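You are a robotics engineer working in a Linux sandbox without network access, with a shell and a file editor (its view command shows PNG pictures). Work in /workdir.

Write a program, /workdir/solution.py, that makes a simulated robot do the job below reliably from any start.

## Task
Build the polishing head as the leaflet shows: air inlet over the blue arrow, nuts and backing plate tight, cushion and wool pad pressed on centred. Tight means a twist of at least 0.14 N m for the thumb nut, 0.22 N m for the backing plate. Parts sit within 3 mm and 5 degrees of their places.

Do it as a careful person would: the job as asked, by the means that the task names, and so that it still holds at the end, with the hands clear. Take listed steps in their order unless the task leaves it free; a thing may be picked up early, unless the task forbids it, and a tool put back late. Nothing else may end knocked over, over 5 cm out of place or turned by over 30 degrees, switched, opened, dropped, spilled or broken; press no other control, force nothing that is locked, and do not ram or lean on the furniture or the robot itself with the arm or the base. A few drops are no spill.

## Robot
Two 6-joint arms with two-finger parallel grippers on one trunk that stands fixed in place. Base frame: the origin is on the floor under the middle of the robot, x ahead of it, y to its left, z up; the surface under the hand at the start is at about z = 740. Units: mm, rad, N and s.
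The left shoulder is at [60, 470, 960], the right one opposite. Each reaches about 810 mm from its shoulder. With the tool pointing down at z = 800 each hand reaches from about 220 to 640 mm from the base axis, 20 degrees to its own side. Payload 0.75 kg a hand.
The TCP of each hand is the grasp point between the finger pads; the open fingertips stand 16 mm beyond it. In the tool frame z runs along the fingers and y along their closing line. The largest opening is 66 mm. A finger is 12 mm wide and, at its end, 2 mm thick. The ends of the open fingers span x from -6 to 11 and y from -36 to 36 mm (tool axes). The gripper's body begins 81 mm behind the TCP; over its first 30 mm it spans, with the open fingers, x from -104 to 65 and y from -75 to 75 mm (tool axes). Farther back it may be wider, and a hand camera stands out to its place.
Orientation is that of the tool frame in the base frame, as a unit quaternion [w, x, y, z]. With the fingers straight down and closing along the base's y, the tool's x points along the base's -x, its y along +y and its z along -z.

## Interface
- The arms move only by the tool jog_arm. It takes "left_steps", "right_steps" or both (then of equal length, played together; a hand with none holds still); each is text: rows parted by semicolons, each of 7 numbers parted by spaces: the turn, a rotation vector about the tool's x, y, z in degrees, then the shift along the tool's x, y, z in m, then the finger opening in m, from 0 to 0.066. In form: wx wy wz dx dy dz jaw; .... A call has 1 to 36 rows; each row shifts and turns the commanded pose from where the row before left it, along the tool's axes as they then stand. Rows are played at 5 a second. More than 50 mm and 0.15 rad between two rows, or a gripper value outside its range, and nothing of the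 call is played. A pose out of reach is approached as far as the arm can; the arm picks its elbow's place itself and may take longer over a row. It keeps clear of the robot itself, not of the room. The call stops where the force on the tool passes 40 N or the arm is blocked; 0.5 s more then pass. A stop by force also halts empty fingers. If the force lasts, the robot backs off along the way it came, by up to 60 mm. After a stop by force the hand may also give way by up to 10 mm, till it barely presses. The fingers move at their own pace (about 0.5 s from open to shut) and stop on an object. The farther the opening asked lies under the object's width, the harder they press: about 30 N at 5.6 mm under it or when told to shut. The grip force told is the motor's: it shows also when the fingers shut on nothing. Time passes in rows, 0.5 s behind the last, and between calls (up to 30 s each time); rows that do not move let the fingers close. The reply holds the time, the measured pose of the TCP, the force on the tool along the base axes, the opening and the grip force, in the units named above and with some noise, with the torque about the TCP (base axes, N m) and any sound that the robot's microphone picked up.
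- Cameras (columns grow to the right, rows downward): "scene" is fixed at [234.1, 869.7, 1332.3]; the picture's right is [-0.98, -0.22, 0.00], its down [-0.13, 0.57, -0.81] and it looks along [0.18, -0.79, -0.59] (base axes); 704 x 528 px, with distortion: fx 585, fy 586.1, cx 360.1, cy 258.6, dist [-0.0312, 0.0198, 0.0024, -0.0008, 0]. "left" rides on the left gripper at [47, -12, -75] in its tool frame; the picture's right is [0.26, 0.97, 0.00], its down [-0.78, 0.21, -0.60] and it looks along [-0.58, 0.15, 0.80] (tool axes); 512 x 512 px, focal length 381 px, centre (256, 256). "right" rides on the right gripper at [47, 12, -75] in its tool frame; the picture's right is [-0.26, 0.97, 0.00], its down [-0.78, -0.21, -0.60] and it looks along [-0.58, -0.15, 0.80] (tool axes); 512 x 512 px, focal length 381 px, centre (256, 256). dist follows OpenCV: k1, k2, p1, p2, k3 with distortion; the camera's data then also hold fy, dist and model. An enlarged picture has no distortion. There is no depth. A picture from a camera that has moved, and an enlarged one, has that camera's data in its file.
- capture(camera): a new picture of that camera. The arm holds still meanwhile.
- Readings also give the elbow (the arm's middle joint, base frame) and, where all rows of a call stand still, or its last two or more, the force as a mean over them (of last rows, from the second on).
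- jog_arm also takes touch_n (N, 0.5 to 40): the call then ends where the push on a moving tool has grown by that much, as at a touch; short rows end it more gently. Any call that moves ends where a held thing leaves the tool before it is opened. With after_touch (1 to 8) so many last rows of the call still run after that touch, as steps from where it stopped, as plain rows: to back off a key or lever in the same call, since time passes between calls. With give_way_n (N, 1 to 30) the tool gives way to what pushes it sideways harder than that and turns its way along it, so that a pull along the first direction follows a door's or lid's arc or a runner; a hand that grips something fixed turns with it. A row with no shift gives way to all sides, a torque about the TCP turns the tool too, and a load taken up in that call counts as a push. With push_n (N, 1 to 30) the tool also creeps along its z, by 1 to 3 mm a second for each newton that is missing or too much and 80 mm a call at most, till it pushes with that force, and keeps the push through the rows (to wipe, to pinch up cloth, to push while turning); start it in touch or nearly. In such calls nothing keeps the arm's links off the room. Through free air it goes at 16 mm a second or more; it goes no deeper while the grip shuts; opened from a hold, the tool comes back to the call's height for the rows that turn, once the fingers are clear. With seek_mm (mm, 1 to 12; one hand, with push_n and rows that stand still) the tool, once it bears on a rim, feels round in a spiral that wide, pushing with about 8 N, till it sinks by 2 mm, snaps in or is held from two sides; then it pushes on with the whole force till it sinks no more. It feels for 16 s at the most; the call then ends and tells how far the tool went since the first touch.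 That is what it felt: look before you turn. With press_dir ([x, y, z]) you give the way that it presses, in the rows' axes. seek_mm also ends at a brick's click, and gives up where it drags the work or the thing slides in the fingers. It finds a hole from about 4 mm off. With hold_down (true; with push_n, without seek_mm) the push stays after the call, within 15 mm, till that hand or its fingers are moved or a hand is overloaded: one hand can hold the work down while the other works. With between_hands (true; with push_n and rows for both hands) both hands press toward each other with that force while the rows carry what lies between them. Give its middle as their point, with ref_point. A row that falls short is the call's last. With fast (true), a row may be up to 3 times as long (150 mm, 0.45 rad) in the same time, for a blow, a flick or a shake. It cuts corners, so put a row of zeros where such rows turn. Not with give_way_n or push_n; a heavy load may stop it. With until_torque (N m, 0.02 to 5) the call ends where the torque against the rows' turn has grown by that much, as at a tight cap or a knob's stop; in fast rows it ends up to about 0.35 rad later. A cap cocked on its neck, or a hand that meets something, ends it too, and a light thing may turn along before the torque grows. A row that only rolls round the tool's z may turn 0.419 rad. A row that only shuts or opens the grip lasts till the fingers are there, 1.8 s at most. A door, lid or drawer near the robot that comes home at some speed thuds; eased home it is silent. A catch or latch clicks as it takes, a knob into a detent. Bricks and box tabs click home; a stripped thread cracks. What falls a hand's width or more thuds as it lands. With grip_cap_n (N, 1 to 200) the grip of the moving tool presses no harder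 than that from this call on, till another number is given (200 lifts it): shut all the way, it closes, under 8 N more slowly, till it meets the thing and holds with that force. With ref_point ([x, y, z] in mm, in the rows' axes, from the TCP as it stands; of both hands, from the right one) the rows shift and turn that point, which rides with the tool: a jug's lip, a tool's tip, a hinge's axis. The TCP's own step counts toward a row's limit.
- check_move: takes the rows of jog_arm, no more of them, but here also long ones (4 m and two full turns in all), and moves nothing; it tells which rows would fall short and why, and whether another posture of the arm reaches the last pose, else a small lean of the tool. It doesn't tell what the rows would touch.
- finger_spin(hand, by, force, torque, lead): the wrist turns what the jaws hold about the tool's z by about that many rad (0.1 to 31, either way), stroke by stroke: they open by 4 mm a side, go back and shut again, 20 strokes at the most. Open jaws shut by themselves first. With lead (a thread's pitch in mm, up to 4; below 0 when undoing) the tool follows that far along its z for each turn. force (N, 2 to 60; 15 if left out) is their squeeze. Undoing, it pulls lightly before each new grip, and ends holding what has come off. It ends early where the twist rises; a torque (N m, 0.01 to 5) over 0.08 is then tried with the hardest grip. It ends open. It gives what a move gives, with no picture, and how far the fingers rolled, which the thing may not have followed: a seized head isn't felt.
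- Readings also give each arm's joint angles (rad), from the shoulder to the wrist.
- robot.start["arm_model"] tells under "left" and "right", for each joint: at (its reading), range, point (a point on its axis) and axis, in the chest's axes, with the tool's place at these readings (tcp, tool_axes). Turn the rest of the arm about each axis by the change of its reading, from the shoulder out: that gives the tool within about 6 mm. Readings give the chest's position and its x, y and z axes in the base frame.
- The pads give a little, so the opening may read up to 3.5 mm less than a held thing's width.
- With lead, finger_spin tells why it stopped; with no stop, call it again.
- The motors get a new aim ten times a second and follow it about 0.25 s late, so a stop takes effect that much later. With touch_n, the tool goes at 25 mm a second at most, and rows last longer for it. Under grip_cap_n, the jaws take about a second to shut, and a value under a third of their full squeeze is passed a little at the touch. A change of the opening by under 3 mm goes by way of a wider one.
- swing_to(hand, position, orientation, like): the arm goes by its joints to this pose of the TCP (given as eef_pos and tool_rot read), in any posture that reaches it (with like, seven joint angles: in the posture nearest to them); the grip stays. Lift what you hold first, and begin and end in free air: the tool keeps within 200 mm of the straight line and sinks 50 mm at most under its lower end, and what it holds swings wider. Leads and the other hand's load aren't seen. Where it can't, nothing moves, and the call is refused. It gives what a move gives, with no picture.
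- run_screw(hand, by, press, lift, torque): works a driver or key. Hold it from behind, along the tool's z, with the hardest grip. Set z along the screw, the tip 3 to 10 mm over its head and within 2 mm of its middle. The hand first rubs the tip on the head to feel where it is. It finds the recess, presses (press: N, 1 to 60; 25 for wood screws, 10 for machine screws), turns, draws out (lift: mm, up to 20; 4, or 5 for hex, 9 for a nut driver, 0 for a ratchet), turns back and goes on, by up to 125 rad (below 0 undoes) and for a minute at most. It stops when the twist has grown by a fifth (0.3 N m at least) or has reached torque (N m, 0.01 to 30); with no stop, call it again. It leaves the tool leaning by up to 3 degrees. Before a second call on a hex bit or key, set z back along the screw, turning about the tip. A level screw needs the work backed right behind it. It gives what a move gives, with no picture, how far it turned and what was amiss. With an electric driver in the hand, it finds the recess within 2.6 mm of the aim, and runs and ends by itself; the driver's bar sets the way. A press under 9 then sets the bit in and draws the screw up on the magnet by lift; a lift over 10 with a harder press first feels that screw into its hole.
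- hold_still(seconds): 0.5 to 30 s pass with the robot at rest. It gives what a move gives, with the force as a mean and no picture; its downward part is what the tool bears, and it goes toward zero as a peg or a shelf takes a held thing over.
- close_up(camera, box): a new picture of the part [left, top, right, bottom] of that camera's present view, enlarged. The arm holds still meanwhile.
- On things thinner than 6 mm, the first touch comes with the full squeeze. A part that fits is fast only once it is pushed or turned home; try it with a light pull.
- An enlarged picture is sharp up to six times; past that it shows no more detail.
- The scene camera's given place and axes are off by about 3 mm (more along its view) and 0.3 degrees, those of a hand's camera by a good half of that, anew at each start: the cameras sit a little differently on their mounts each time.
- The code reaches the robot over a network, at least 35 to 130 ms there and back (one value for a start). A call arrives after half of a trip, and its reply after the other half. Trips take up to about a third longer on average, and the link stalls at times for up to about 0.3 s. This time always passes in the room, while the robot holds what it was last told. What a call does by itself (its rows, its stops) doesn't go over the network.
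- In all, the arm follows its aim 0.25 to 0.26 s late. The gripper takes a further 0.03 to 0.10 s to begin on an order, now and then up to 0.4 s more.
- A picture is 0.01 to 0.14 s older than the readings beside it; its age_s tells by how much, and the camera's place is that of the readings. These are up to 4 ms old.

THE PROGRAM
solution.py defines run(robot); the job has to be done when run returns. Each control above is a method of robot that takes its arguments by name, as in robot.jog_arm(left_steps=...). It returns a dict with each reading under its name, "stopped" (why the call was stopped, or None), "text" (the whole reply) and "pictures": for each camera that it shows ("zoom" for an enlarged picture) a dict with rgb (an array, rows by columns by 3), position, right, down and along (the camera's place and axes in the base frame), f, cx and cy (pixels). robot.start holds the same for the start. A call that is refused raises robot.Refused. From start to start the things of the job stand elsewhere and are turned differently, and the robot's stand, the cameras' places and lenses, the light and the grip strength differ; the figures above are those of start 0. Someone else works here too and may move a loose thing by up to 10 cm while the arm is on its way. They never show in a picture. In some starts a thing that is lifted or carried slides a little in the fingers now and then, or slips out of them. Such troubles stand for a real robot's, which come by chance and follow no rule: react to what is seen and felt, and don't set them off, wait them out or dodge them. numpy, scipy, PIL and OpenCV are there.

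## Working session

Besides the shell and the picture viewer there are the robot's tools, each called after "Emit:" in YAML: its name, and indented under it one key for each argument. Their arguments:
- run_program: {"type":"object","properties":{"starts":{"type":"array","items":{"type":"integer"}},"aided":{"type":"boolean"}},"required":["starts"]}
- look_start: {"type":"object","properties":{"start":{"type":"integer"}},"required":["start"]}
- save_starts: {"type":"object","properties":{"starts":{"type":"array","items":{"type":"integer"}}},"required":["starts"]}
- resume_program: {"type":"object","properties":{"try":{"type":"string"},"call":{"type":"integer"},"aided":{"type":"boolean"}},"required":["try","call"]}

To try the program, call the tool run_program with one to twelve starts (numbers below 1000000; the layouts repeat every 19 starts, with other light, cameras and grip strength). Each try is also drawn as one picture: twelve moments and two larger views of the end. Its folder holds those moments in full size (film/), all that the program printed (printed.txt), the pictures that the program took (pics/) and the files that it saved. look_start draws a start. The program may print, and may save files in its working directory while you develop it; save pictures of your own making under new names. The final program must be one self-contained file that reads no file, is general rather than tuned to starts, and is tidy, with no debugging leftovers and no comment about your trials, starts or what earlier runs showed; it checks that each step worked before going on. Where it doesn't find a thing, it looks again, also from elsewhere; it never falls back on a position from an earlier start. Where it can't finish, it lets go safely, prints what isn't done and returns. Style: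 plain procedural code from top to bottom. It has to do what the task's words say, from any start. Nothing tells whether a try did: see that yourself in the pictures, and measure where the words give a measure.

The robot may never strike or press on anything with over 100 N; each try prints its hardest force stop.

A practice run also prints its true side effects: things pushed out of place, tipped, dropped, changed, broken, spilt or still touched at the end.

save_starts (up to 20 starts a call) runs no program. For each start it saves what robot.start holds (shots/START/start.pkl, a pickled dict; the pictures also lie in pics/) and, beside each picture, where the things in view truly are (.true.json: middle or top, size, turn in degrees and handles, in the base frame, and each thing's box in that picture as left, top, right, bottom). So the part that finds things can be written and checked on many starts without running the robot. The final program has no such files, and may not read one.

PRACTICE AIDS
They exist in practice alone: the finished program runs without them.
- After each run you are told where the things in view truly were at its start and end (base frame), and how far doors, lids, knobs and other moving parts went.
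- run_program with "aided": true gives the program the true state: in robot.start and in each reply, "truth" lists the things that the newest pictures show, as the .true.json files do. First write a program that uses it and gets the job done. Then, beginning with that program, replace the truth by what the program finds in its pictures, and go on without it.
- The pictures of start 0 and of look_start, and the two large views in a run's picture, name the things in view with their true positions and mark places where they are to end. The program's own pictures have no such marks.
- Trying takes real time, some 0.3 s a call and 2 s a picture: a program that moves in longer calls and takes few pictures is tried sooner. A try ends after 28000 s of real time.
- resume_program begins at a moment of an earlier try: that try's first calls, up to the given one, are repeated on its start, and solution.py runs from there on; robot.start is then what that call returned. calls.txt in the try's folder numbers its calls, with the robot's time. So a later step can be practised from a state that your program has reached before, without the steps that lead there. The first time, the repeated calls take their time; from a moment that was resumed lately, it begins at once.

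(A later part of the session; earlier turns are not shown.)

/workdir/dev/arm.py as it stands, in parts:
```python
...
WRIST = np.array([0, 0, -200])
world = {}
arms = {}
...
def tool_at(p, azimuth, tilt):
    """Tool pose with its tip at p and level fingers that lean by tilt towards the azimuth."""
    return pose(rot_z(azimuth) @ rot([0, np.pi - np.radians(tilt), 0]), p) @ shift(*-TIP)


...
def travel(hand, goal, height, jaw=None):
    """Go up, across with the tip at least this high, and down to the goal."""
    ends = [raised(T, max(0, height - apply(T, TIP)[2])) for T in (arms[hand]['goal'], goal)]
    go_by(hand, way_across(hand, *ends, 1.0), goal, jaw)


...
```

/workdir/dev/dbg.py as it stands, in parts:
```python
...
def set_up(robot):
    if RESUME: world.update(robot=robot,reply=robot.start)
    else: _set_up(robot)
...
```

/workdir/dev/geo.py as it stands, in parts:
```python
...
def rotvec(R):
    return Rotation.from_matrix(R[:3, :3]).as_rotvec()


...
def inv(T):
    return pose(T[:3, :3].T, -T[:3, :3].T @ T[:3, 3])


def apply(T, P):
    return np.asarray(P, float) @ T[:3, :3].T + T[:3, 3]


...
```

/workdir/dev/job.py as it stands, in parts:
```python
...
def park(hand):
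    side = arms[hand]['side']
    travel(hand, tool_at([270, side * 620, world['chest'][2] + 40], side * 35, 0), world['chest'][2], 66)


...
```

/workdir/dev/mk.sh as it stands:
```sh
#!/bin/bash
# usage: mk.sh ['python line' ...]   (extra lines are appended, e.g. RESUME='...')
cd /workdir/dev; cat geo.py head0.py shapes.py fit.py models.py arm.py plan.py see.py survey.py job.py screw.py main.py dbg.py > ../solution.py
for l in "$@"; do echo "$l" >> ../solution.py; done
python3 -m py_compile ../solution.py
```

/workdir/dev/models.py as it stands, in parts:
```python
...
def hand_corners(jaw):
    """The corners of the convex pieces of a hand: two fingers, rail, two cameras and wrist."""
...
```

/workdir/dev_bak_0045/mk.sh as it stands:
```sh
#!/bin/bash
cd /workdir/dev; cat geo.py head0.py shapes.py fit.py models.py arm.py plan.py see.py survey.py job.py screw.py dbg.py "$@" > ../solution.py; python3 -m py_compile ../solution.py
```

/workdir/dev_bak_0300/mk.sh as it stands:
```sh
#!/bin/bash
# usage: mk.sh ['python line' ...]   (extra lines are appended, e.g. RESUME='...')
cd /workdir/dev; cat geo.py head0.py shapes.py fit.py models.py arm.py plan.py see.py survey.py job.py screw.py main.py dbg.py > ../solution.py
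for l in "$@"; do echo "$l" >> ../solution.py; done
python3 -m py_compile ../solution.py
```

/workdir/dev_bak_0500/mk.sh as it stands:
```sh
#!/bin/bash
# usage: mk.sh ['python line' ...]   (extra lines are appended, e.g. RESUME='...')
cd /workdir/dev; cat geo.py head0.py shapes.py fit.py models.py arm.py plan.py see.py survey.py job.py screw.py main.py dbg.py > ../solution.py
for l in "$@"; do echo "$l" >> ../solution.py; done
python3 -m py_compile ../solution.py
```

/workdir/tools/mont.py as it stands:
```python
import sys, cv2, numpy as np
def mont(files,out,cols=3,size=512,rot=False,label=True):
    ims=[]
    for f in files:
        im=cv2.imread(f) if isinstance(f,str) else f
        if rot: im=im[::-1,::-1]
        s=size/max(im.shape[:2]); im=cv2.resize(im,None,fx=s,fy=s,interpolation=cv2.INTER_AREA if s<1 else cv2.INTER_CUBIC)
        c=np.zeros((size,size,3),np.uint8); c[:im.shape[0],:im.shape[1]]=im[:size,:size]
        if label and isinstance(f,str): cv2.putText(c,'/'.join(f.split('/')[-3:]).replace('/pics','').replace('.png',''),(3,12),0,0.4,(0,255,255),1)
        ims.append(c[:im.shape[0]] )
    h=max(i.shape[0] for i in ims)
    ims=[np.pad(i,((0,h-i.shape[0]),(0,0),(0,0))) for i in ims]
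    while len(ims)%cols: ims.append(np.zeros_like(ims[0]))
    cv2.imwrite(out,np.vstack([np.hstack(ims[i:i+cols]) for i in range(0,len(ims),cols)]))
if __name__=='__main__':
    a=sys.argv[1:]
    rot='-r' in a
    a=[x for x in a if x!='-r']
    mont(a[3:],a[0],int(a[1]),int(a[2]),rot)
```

```bash
cd /workdir/runs; awk '/STEP 20 /{f=1} f' 042_start59/log.txt | grep -v " fit " | cut -c1-190 | head -24; echo; grep -B8 -A12 "STOPPED" 042_start53/log.txt | grep -v " fit " | cut -c1-190 | head -40
```

```text
186 STEP 20 put on the motor calls 131 cpu 13
186 LEG motor {'hand': 'right', 'tilt': np.int64(12), 'azimuth': np.int64(60), 'turn': np.int64(310), 'spot': None, 'cost': np.float64(3.485653366717179)}
192 pick motor 0.83 [-0.74  0.47  0.2  -0.03 -0.05 -0.  ]
195    reach [-0.56 -0.53 -0.8   0.2   0.24 -0.06] [1.3, -0.3, 1.9]
196    reach [ 0.69 -0.99 -0.62 -0.21 -0.14 -0.11] [-0.4, 0.1, 1.3]
196    reach [-0.24 -0.28 -1.27 -0.13 -0.11  0.15] [0.7, 0.2, 2.0]
197    reach [-1.17  0.11 -0.22 -0.14 -0.12  0.31] [1.1, 1.2, 0.8]
198    reach [ 0.15  1.43  1.02 -0.02 -0.03  0.06] [1.0, -0.7, 1.9]
199    reach [ 0.34  1.35  0.67  0.13 -0.07  0.06] [0.0, -0.1, 1.7]
200    reach [ 0.41 -0.7   0.21  0.07  0.04 -0.09] [0.5, 0.4, 1.1]
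201    reach [ 0.68 -0.2  -0.53  0.07  0.05 -0.09] [0.1, 0.9, 2.1]
201    reach [ 0.81 -0.67  0.9  -0.32  0.07 -0.11] [0.0, -0.5, 1.3]
202    reach [-0.01  0.47  0.66 -0.16  0.04 -0.11] [-1.2, -0.1, 0.8]
203    reach [-0.76  0.35 -0.49 -0.22  0.14 -0.1 ] [1.3, 1.0, 2.1]
203 grasp [-0.76  0.35 -0.49 -0.22  0.14 -0.1 ]
204 width 22.2 25.4 [-0.66  0.25 -0.   -0.13  0.18  0.06]
206 draw in []
207 held motor 0.74 22.2 [-0.12 -0.69  0.2   0.1  -0.18  0.42]
210 STOPPED jog_arm stopped in row 10 (right hand): the held thing left the tool; the commanded | 0.0 [ 506.7  -189.13  905.41]
210 TROUBLE the right arm was stopped: stopped in row 10 (right hand): the held thing left the tool; the commanded pose is now the measured one
219 identify motor [ 534.3  -265.47  741.5 ] 0.15 0.69
221 identify clamp [631.31 158.17 741.5 ] 0.77 36.24
222 identify nut [356.12 -40.39 741.5 ] 0.84 2.3
224 identify nut [ 595.02 -177.1   741.5 ] 0.88 -3.6

1558    reach [-0.27  0.82 -0.98  0.14 -0.17  0.24] [2.1, 1.2, 2.1]
1559    reach [ 0.87  2.43  0.86  0.64 -0.6  -0.  ] [-2.8, -3.0, 2.3]
1560    reach [-0.53 -1.49 -0.32 -0.13 -0.02  0.18] [-0.5, -0.5, 1.4]
1561    reach [ 0.71  0.19  1.41  0.26 -0.48 -0.17] [-1.4, 0.0, 1.4]
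1562 grasp [-0.22  0.23  0.86  0.33 -0.34 -0.18]
1563 width 56.5 30.6 [-0.69 -0.05  1.    0.26 -0.12 -0.17]
1566 held pad 0.76 56.5 [-1.06 -0.71  0.15  2.35 -0.79  0.01]
1572 STOPPED jog_arm stopped in row 23 (right hand): the held thing left the tool; the commanded | 0.0 [322.48  -3.81 780.92]
1572 TROUBLE the right arm was stopped: stopped in row 23 (right hand): the held thing left the tool; the commanded pose is now the measured one
1583 identify pad [372.25 -37.92 741.09] 0.76 -3.38
1583 LEG pad {'hand': 'left', 'tilt': np.int64(12), 'azimuth': np.int64(300), 'turn': np.int64(20), 'spot': None, 'cost': np.float64(3.3513082764427122)}
1599 pick pad 0.82 [-0.82  0.91 -0.13 -0.01 -0.    0.01]
1603    reach [ 0.26 -0.34  0.16  0.56  0.09 -0.18] [-1.4, 1.4, 1.8]
1604    reach [ 1.13 -1.93  1.34  0.11 -0.15  0.16] [-3.3, 5.3, 1.6]
1604    reach [-1.12  1.03 -0.07  0.44  0.2   0.3 ] [-3.5, 5.2, 1.3]
1605    reach [-2.29  3.11 -2.89  0.92  0.57  0.18] [0.2, 0.5, 1.2]
1606    reach [-0.53 -1.13  0.59 -0.06  0.18 -0.32] [-0.9, 1.4, 1.3]
1607    reach [ 1.61 -0.59  0.83 -0.17 -0.38  0.14] [-2.5, 6.4, 1.6]
```

```bash
cd /workdir/runs; python3 ../tools/mont.py /tmp/m1.png 4 330 041_start44/under_*.jpg; ls 041_start44/under_*; ls 042_start59/pics | tail -30 | tr '\n' ' '
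```

```text
041_start44/under_cushion0.jpg
041_start44/under_cushion1.jpg
041_start44/under_guard0.jpg
041_start44/under_guard1.jpg
041_start44/under_nut0.jpg
041_start44/under_nut1.jpg
041_start44/under_plate0.jpg
041_start44/under_plate1.jpg
752_zoom.json 752_zoom.png 755_left.json 755_left.png 758_left.json 758_left.png 760_zoom.json 760_zoom.png 763_left.json 763_left.png 765_zoom.json 765_zoom.png 770_right.json 770_right.png 772_zoom.json 772_zoom.png 775_right.json 775_right.png 777_zoom.json 777_zoom.png 780_right.json 780_right.png 782_zoom.json 782_zoom.png 785_right.json 785_right.png 787_zoom.json 787_zoom.png 791_zoom.json 791_zoom.png 
```

View /tmp/m1.png

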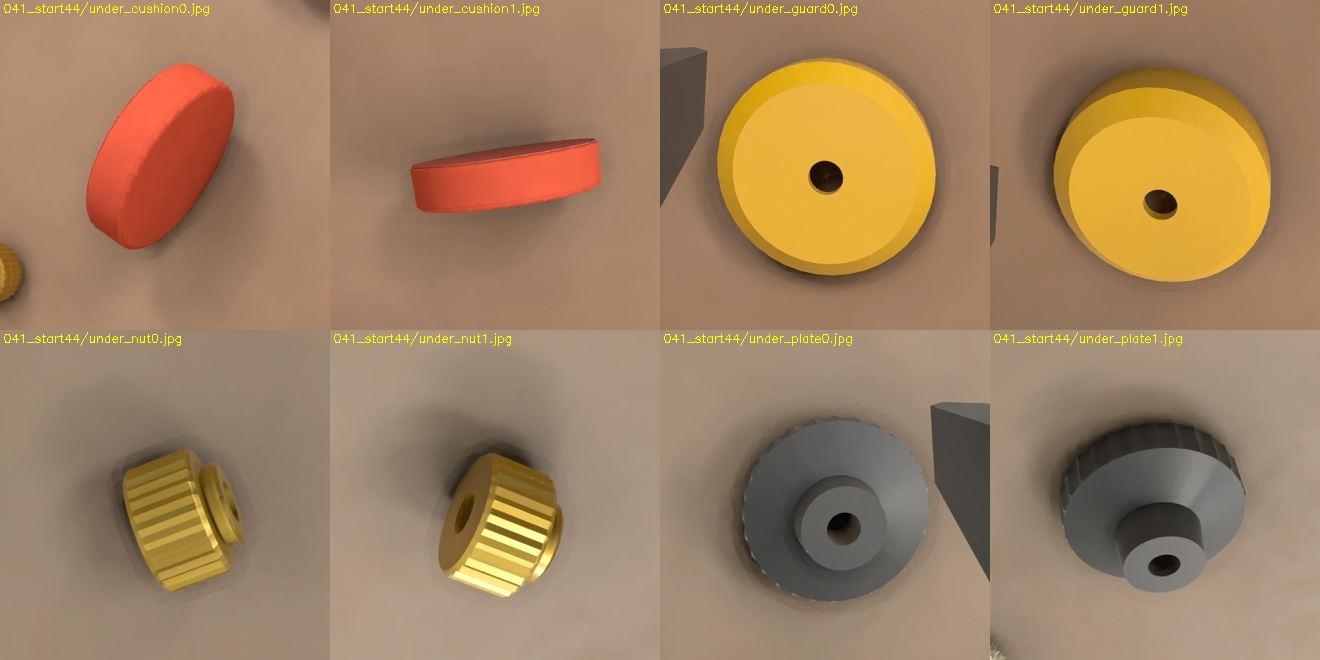

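```bash
cd /workdir/runs; grep -n "identify motor" 042_start59/log.txt | head -12; grep -B1 "identify motor" 042_start59/log.txt | grep fit | sed -n 2,9p | awk '{printf "042_start59/fit%03d.jpg ", $2}' > /tmp/l; python3 ../tools/mont.py /tmp/m2.png 4 330 $(cat /tmp/l)
```

```text
61:150 identify motor [ 502.12 -213.45  741.5 ] 0.78 -134.56
102:219 identify motor [ 534.3  -265.47  741.5 ] 0.15 0.69
120:239 identify motor [ 412.31 -276.13  741.5 ] 0.0 -0.0
122:240 identify motor [ 375.99 -666.83  741.5 ] 0.13 -1.52
124:242 identify motor [ 533.31 -259.48  741.5 ] 0.09 -0.61
126:247 identify motor [ 536.42 -258.18  741.5 ] 0.07 0.21
128:258 identify motor [ 546.75 -261.1   741.5 ] 0.07 0.59
130:262 identify motor [ 543.86 -264.02  741.5 ] 0.14 0.95
132:269 identify motor [462.57 524.55 741.5 ] 0.11 2.25
134:274 identify motor [539.87 520.68 741.5 ] 0.09 1.04
136:275 identify motor [872.37 522.44 741.5 ] 0.29 0.09
138:280 identify motor [410.86 305.23 741.5 ] 0.0 0.0
```

View /tmp/m2.png

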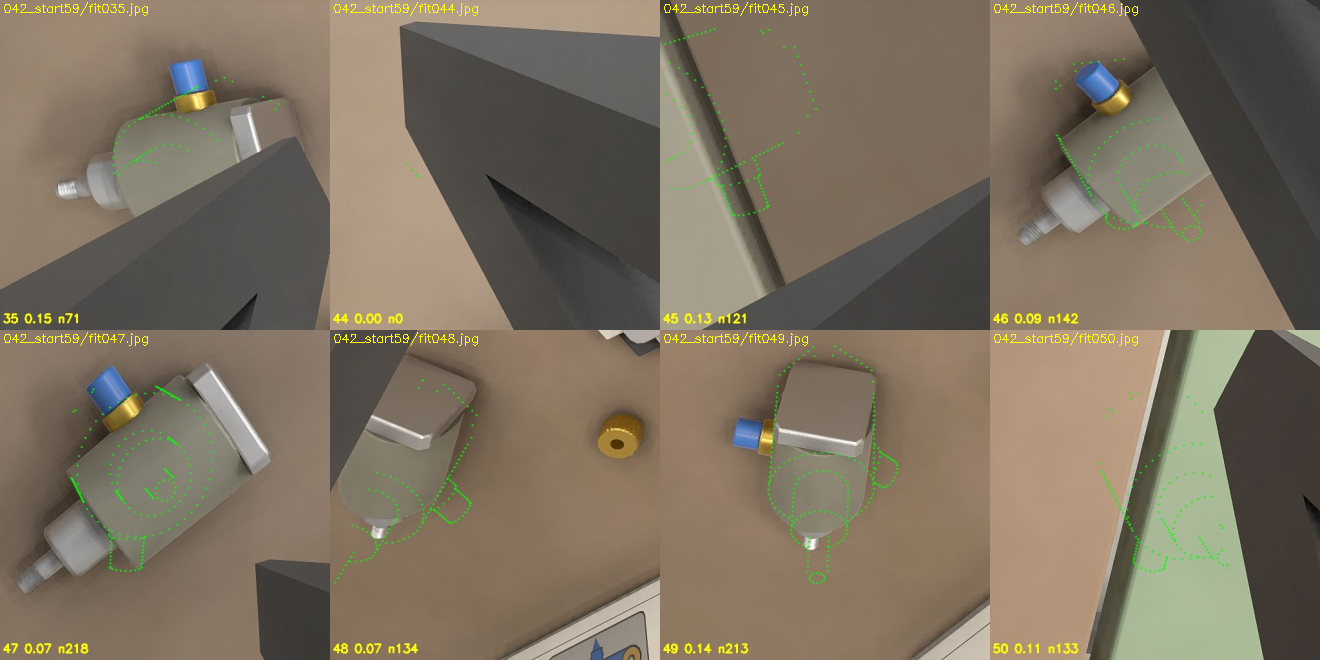

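```bash
cd /workdir/runs; awk '/STOPPED/{f=1} f' 038_start37/log.txt | grep -E "identify nut|STOPPED|TROUBLE|LEG|MISSING" | cut -c1-150 | head -50; grep -A3 "at the end" -h 038_start37/printed.txt | head -3; grep -h -c "" 038_start37/calls.txt; grep -h STEP 038_start37/log.txt
```

```text
296 STOPPED jog_arm stopped in row 15 (left hand): the held thing left the tool; the commanded  | 0.1 [488.1  294.74 854.52]
296 TROUBLE the left arm was stopped: stopped in row 15 (left hand): the held thing left the tool; the commanded pose is now the measured one
306 identify nut [ 535.15 -106.88  741.4 ] 0.86 15.58
307 identify nut [637.71 -94.41 741.4 ] 0.83 13.43
309 identify nut [ 607.43 -225.09  741.4 ] 0.84 10.81
314 LEG clamp {'hand': 'left', 'tilt': np.int64(0), 'azimuth': np.int64(330), 'turn': np.int64(0), 'spot': None, 'cost': np.float64(3.020064399828187)
364 LEG nut {'hand': 'right', 'tilt': np.int64(12), 'azimuth': np.int64(50), 'turn': np.int64(10), 'spot': array([320. ,   0. , 741.4]), 'cost': np.fl
414 LEG nut {'hand': 'left', 'tilt': np.int64(4), 'azimuth': np.int64(300), 'turn': np.int64(30), 'spot': None, 'cost': np.float64(3.0367752996551793)
474 LEG nut {'hand': 'right', 'tilt': np.int64(36), 'azimuth': np.int64(40), 'turn': np.int64(350), 'spot': array([320. , 120. , 741.4]), 'cost': np.f
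527 LEG nut {'hand': 'left', 'tilt': np.int64(0), 'azimuth': np.int64(310), 'turn': np.int64(20), 'spot': None, 'cost': np.float64(3.0016519137839888)
560 STOPPED jog_arm stopped in row 15 (left hand): the held thing left the tool; the commanded  | 0.0 [428.59 182.46 851.89]
560 TROUBLE the left arm was stopped: stopped in row 15 (left hand): the held thing left the tool; the commanded pose is now the measured one
569 identify nut [364.11 154.62 741.4 ] 0.33 2.23
570 identify nut [585.96 172.39 741.4 ] 0.35 -5.0
572 identify nut [ 608.05 -225.57  741.4 ] 0.84 11.95
581 identify nut [364.44 154.1  741.4 ] 0.31 -3.77
590 identify nut [547.46 126.03 741.4 ] 0.19 -8.62
601 identify nut [584.13 258.09 741.4 ] 0.26 13.3
605 identify nut [360.57 156.08 741.4 ] 0.28 1.85
607 identify nut [608.92 238.38 741.4 ] 0.33 -19.39
626 identify nut [364.04 153.63 741.4 ] 0.35 1.32
627 identify nut [531.52 325.5  741.4 ] 0.0 -0.0
628 identify nut [604.52 164.88 741.4 ] 0.3 -13.34
632 identify nut [363.22 154.14 741.4 ] 0.29 0.97
634 identify nut [567.86 152.52 741.4 ] 0.3 -4.7
637 identify nut [363.67 154.48 741.4 ] 0.32 -4.5
639 identify nut [561.48 141.82 741.4 ] 0.31 -6.46
644 identify nut [363.23 156.14 741.4 ] 0.31 0.78
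645 identify nut [589.76 191.76 741.4 ] 0.33 4.21
649 identify nut [364.2  156.79 741.4 ] 0.34 1.31
651 identify nut [623.49 208.53 741.4 ] 0.28 -8.43
656 identify nut [528.96 281.93 741.4 ] 0.01 0.0
660 identify nut [550.07 157.56 741.4 ] 0.45 -1.29
672 identify nut [359.81 159.23 741.4 ] 0.4 1.95
677 identify nut [359.   155.18 741.4 ] 0.35 8.93
678 identify nut [514.51 311.46 741.4 ] 0.0 -0.0
698 identify nut [363.09 156.26 741.4 ] 0.35 -0.28
699 identify nut [600.06 187.82 741.4 ] 0.31 10.29
703 identify nut [362.03 155.97 741.4 ] 0.32 -1.78
705 identify nut [562.23 166.51 741.4 ] 0.32 -7.7
708 identify nut [361.92 156.32 741.4 ] 0.41 4.24
710 identify nut [570.11 175.   741.4 ] 0.33 -5.32
717 identify nut [363.55 152.9  741.4 ] 0.34 -3.09
718 identify nut [564.58 154.79 741.4 ] 0.27 -5.58
722 identify nut [363.44 152.37 741.4 ] 0.31 1.11
728 identify nut [363.23 153.39 741.4 ] 0.47 0.79
729 identify nut [589.81  80.3  741.4 ] 0.31 -9.14
734 identify nut [537.5  89.2 741.4] 0.36 -0.95
748 identify nut [621.03 220.52 741.4 ] 0.31 -13.84
768 identify nut [363.74 151.22 741.4 ] 0.32 1.28
1585
0 STEP 24 ready the left hand calls 0 cpu 0
19 STEP 23 ready the right hand calls 11 cpu 1
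42 STEP 22 find the parts calls 22 cpu 1
186 STEP 21 make room calls 134 cpu 16
186 STEP 20 put on the motor calls 134 cpu 16
240 STEP 19 put on the clamp calls 184 cpu 18
364 STEP 18 put on the nut calls 300 cpu 23
474 STEP 17 put on the nut calls 383 cpu 27
886 STEP 16 put on the nut calls 723 cpu 40
```

```bash
cd /workdir/dev; cat > x4.py <<'E'
def run(robot):
    set_up(robot); world.update(working='right',parts=[])
    park('right'); world['working']='left'
    def chk(hand,T):
        s=inv(arms[hand]['commanded'])@T
        t=robot.check_move(**{hand+'_steps':' '.join('%.5f'%v for v in (*np.degrees(rotvec(s)),*s[:3,3]/1000,.066))})['text']
        return 'ok' if 'every' in t else 'body' if 'body' in t else t[:100]
    travel('left',tool_at([400,120,900],300,0),950)
    for y,az,t in ((120,300,0),(120,0,0),(120,0,48),(120,330,52),(120,210,-60),(120,270,-60),(0,270,-42),(240,300,48)):
        lo,hi=120,480
        for _ in range(6):
            x=(lo+hi)/2; r=chk('left',tool_at([x,y,745],az,t))
            if r=='ok': hi=x
            else: lo,why=x,r
        T=tool_at([hi,y,745],az,t); P=apply(T,np.concatenate(hand_corners(66)))
        print(y,az,t,'min x',hi,why,'wrist',apply(T,WRIST),'least corner',P[P[:,0].argmin()],'low',P[P[:,2]<850][:,0].min())
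E
./mk.sh "$(cat x4.py)"
```

```text
(no output)
```

Emit:
run_program:
  starts: [55,44]
  aided: true

```text
start 55: the program ran to its end; ended at 15 s after 50 calls; force stops 0; side effects: none; picture: runs/047_start55/film.png
truly, at the start (base frame, mm): air motor middle [348.0, 99.0, 788.0], turned 120.0 degrees; clamp flange middle [474.0, 386.0, 749.0], turned 79.0 degrees; splash guard middle [612.0, 419.0, 748.0], turned 64.0 degrees; thumb nut middle [587.0, 321.0, 747.0], turned 63.0 degrees; thumb nut middle [553.0, 56.0, 747.0], turned -66.0 degrees; thumb nut middle [541.0, -62.0, 747.0], turned -139.0 degrees; backing plate middle [492.0, 42.0, 755.0], turned 178.0 degrees; foam cushion middle [618.0, 75.0, 746.0], turned 122.0 degrees; small wool pad middle [491.0, -238.0, 749.0], turned -50.0 degrees; mounting flange middle [490.0, 170.0, 786.0], turned -90.0 degrees; leaflet middle [796.0, 177.0, 873.0], turned -90.0 degrees
truly, at the end (base frame, mm): air motor middle [348.0, 99.0, 788.0], turned 120.0 degrees; clamp flange middle [474.0, 386.0, 749.0], turned 79.0 degrees; splash guard middle [612.0, 419.0, 748.0], turned 64.0 degrees; thumb nut middle [587.0, 321.0, 747.0], turned 63.0 degrees; thumb nut middle [541.0, -62.0, 747.0], turned -139.0 degrees; backing plate middle [492.0, 42.0, 755.0], turned 178.0 degrees; foam cushion middle [618.0, 75.0, 746.0], turned 122.0 degrees; small wool pad middle [491.0, -238.0, 749.0], turned -50.0 degrees; mounting flange middle [490.0, 170.0, 786.0], turned -90.0 degrees; leaflet middle [796.0, 177.0, 873.0], turned -90.0 degrees; test amplifier middle [555.0, -885.0, 790.0], turned -90.0 degrees
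120 300 0 min x 243.75 body wrist [245.6 116.8 961. ] least corner [169.92  93.88 858.  ] low 169.91604390859823
120 0 0 min x 226.875 body wrist [230.57 120.   961.  ] least corner [162.57  95.   857.  ] low 162.575
120 0 48 min x 322.5 body wrist [164.46 120.   892.28] least corner [115.03  85.   889.69] low 196.2426815576572
120 330 52 min x 316.875 body wrist [171.44 203.97 880.9 ] least corner [111.39 198.22 874.87] low 193.6351293560852
120 210 -60 min x 356.25 body wrist [192.65  25.54 849.8 ] least corner [131.58  30.7  832.65] low 131.57734492731004
120 270 -60 min x 480 left hand would fall short: row 1 (row 1: joint 2 at its end (1 is at the shoulder); short by 99.0 m wrist [480.   -68.91 849.8 ] least corner [403.     5.29 772.31] low 403.0
0 270 -42 min x 480 left hand would fall short: row 1 (row 1: joint 2 at its end (1 is at the shoulder); short by 138.0  wrist [ 480.   -147.28  903.04] least corner [ 403.   -100.66  806.43] low 403.0
240 300 48 min x 339.375 left hand would fall short: row 1 (row 1: joint 6 at its end (1 is at the shoulder); short by 6.0 mm wrist [260.35 376.87 892.28] least corner [205.33 402.18 889.69] low 225.91907743365957

start 44: the program ran to its end; ended at 14 s after 50 calls; force stops 0; side effects: none; picture: runs/047_start44/film.png
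truly, at the start (base frame, mm): air motor middle [602.0, 255.0, 788.0], turned -121.0 degrees; clamp flange middle [454.0, 395.0, 749.0], turned -85.0 degrees; splash guard middle [338.0, 227.0, 748.0], turned 103.0 degrees; thumb nut middle [455.0, -68.0, 747.0], turned 22.0 degrees; thumb nut middle [344.0, 52.0, 747.0], turned -140.0 degrees; thumb nut middle [379.0, -137.0, 747.0], turned 65.0 degrees; backing plate middle [540.0, -252.0, 755.0], turned 19.0 degrees; foam cushion middle [613.0, 9.0, 746.0], turned -7.0 degrees; small wool pad middle [518.0, -167.0, 749.0], turned -76.0 degrees; mounting flange middle [490.0, 120.0, 786.0], turned -90.0 degrees
truly, at the end (base frame, mm): air motor middle [602.0, 255.0, 788.0], turned -121.0 degrees; clamp flange middle [454.0, 395.0, 749.0], turned -85.0 degrees; splash guard middle [338.0, 227.0, 748.0], turned 103.0 degrees; thumb nut middle [455.0, -68.0, 747.0], turned 22.0 degrees; thumb nut middle [344.0, 52.0, 747.0], turned -140.0 degrees; thumb nut middle [379.0, -137.0, 747.0], turned 65.0 degrees; backing plate middle [540.0, -252.0, 755.0], turned 19.0 degrees; foam cushion middle [613.0, 9.0, 746.0], turned -7.0 degrees; small wool pad middle [518.0, -167.0, 749.0], turned -76.0 degrees; mounting flange middle [490.0, 120.0, 786.0], turned -90.0 degrees; leaflet middle [790.0, 102.0, 873.0], turned -90.0 degrees
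120 300 0 min x 243.75 body wrist [245.6 116.8 961. ] least corner [169.92  93.88 858.  ] low 169.91604390859823
120 0 0 min x 198.75 body wrist [202.45 120.   961.  ] least corner [134.45  95.   857.  ] low 134.45
120 0 48 min x 322.5 body wrist [164.46 120.   892.28] least corner [115.03  85.   889.69] low 196.2426815576572
120 330 52 min x 316.875 body wrist [171.44 203.97 880.9 ] least corner [111.39 198.22 874.87] low 193.6351293560852
120 210 -60 min x 356.25 body wrist [192.65  25.54 849.8 ] least corner [131.58  30.7  832.65] low 131.57734492731004
120 270 -60 min x 480 left hand would fall short: row 1 (row 1: joint 2 at its end (1 is at the shoulder); short by 99.0 m wrist [480.   -68.91 849.8 ] least corner [403.     5.29 772.31] low 403.0
0 270 -42 min x 480 left hand would fall short: row 1 (row 1: joint 2 at its end (1 is at the shoulder); short by 138.0  wrist [ 480.   -147.28  903.04] least corner [ 403.   -100.66  806.43] low 403.0
240 300 48 min x 339.375 left hand would fall short: row 1 (row 1: joint 6 at its end (1 is at the shoulder); short by 4.0 mm wrist [260.35 376.87 892.28] least corner [205.33 402.18 889.69] low 225.91907743365957
```

```bash
cd /workdir/runs; grep -E "POST|TIGHT" 042_start54/log.txt | cut -c1-120; grep -B7 -A1 "TROUBLE the fingers slipped" 042_start54/log.txt | grep -v " fit " | sed -E 's/\[\(\[(.*)\], ([-0-9.]+), ([0-9]+)\)\]/\1 \2 \3/' | cut -c1-150; for s in 48 49 50 52 53 56 57; do grep -E "TIGHT nut" 042_start$s/log.txt | cut -d' ' -f5- | cut -c1-80| tail -3; done
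```

```text
553 POST nut right 16 356 444
766 POST nut right 16 348 464
978 POST nut right 0 300 500
1132 POST nut right 0 300 500
1215 POST nut right 0 300 500
1247 TIGHT nut idle 0.03 turns 7.23 [0.11 0.15 0.06 0.02 0.19 0.14] True
1250 POST nut right 16 348 464
1323 TIGHT nut idle -0.0 turns 6.4 [0.24 0.21 0.13 0.22 0.2  0.11] True
1326 POST nut right 16 356 444
1370 TIGHT nut idle -0.02 turns 5.93 [0.09 0.15 0.15 0.19 0.25 0.24] False
1373 POST nut right 0 300 500
1429 POST nut right 0 300 500
1460 TIGHT nut idle 0.03 turns 8.51 [ 0.15  0.17  0.07 -0.01  0.22  0.14] True
1464 POST nut right 16 348 464
1501 TIGHT nut idle -0.0 turns 6.84 [0.17 0.12 0.03 0.13 0.23 0.07] True
1504 POST nut right 16 356 444
1519 TIGHT nut idle -0.02 turns 6.04 [0.   0.12 0.27 0.23 0.14] True
1700 POST plate right 20 340 464
1836 POST plate right 20 340 464
1901 TIGHT plate idle -0.0 turns 4.08 [0.03 0.07 0.13 0.18 0.16 0.43] False
1203   turn 6.54 490 w 18.9 T 0.1 [ 1.19 -1.37  0.65  0.05 -0.04 -0.93] [-5.3, -4.9, -0.4] 470.0, -114.0, 822.0 -135.0 0
1204   turn 6.57 480 w 18.3 T 0.03 [ 1.28 -1.99  0.37 -0.04 -0.03 -0.82] [-5.2, -4.3, -0.4] 470.0, -114.0, 822.0 -135.0 0
1205   turn 6.59 470 w 18.3 T 0.25 [ 1.64 -3.03  0.38  0.05  0.02 -1.85] [-2.4, -0.9, 0.5] 470.0, -114.0, 822.0 -136.0 0
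1206   turn 6.62 460 w 18.8 T 0.18 [ 1.57 -4.65  0.39 -0.18  0.18 -2.11] [-4.2, -3.2, -0.8] 470.0, -114.0, 822.0 -137.0 0
1207   turn 6.65 450 w 18.4 T 0.15 [ 0.94 -6.08  0.09 -0.31  0.44 -1.72] [0.4, 1.3, -0.9] 469.0, -115.0, 822.0 -137.0 0
1208   turn 6.68 440 w 17.8 T 0.3 [ 0.22 -7.17  0.1  -0.53  0.74 -2.15] [2.3, 2.0, -0.8] 469.0, -115.0, 822.0 -137.0 1
1209   turn 6.71 430 w 15.8 T 0.04 [-1.48 -6.39 -0.99 -0.68  0.8  -0.87] [4.1, 4.0, 0.2] 468.0, -118.0, 823.0 -137.0 3
1210 TROUBLE the fingers slipped off the nut
1215 POST nut right 0 300 500
--
1417   turn 7.82 490 w 18.9 T 0.15 [ 1.48 -1.25 -0.05 -0.3   0.01 -1.7 ] [-0.9, -1.3, -0.6] 470.0, -114.0, 822.0 -143.0 0
1418   turn 7.84 480 w 18.9 T 0.11 [ 2.11 -2.86 -0.12 -0.39  0.05 -1.08] [-4.6, -3.2, -0.2] 470.0, -114.0, 822.0 -143.0 0
1418   turn 7.87 470 w 18.1 T 0.1 [ 1.56 -3.16 -0.09 -0.27 -0.03 -1.18] [0.1, -1.6, 0.3] 470.0, -114.0, 822.0 -143.0 0
1420   turn 7.9 460 w 18.5 T 0.26 [ 1.4  -4.06 -0.3  -0.34  0.17 -2.43] [-2.2, -2.1, -0.7] 470.0, -114.0, 822.0 -143.0 0
1420   turn 7.93 450 w 18.5 T 0.09 [ 1.18 -5.34 -0.59 -0.71  0.53 -1.56] [3.4, 4.5, 1.1] 469.0, -115.0, 822.0 -142.0 1
1422   turn 7.96 440 w 17.8 T 0.22 [ 0.56 -6.5  -1.19 -0.85  0.77 -2.22] [4.8, 3.9, -0.4] 469.0, -116.0, 822.0 -142.0 1
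1423   turn 7.98 430 w 16.7 T 0.13 [-0.96 -6.92 -1.47 -0.99  0.86 -1.44] [3.6, 4.1, 0.2] 468.0, -116.0, 823.0 -142.0 2
1424 TROUBLE the fingers slipped off the nut
1429 POST nut right 0 300 500
0.02 turns 7.09 [0.15 0.16 0.07 0.04 0.24 0.13] True
0.05 turns 6.68 [0.1  0.07 0.02 0.1  0.22 0.11] True
-0.01 turns 6.54 [0.   0.06 0.11 0.15 0.27 0.11] True
-0.03 turns 6.62 [0.   0.05 0.19 0.28 0.14] True
0.04 turns 6.15 [0.2  0.04 0.12 0.19 0.29 0.3 ] False
-0.03 turns 6.26 [0.   0.17 0.28 0.25] True
-0.02 turns 6.71 [0.   0.1  0.11 0.3  0.13] True
0.02 turns 6.18 [0.   0.13 0.21 0.19 0.29 0.26] False
-0.02 turns 6.15 [0.   0.28 0.31] False
-0.0 turns 6.51 [ 0.    0.1   0.29  0.15 -0.02  0.29] False
0.03 turns 6.21 [0.15 0.18 0.21 0.2  0.25 0.2 ] True
-0.03 turns 6.16 [0.   0.19 0.23 0.26 0.27] False
0.02 turns 6.48 [0.   0.19 0.2 ] True
0.02 turns 6.18 [ 0.    0.13 -0.01  0.11  0.26  0.26] False
-0.01 turns 6.43 [0.3  0.17 0.03 0.15 0.29 0.3 ] False
0.03 turns 6.48 [0.   0.31 0.12 0.01 0.27] False
0.03 turns 6.21 [0.   0.17 0.25 0.23 0.21 0.25] False
0.03 turns 6.23 [0.   0.06 0.18 0.29 0.31] False
0.04 turns 6.82 [0.   0.34] False
0.05 turns 6.21 [0.   0.18 0.19 0.18 0.24 0.32] False
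0.04 turns 6.51 [0.23 0.19 0.04 0.21 0.3  0.22] True
```

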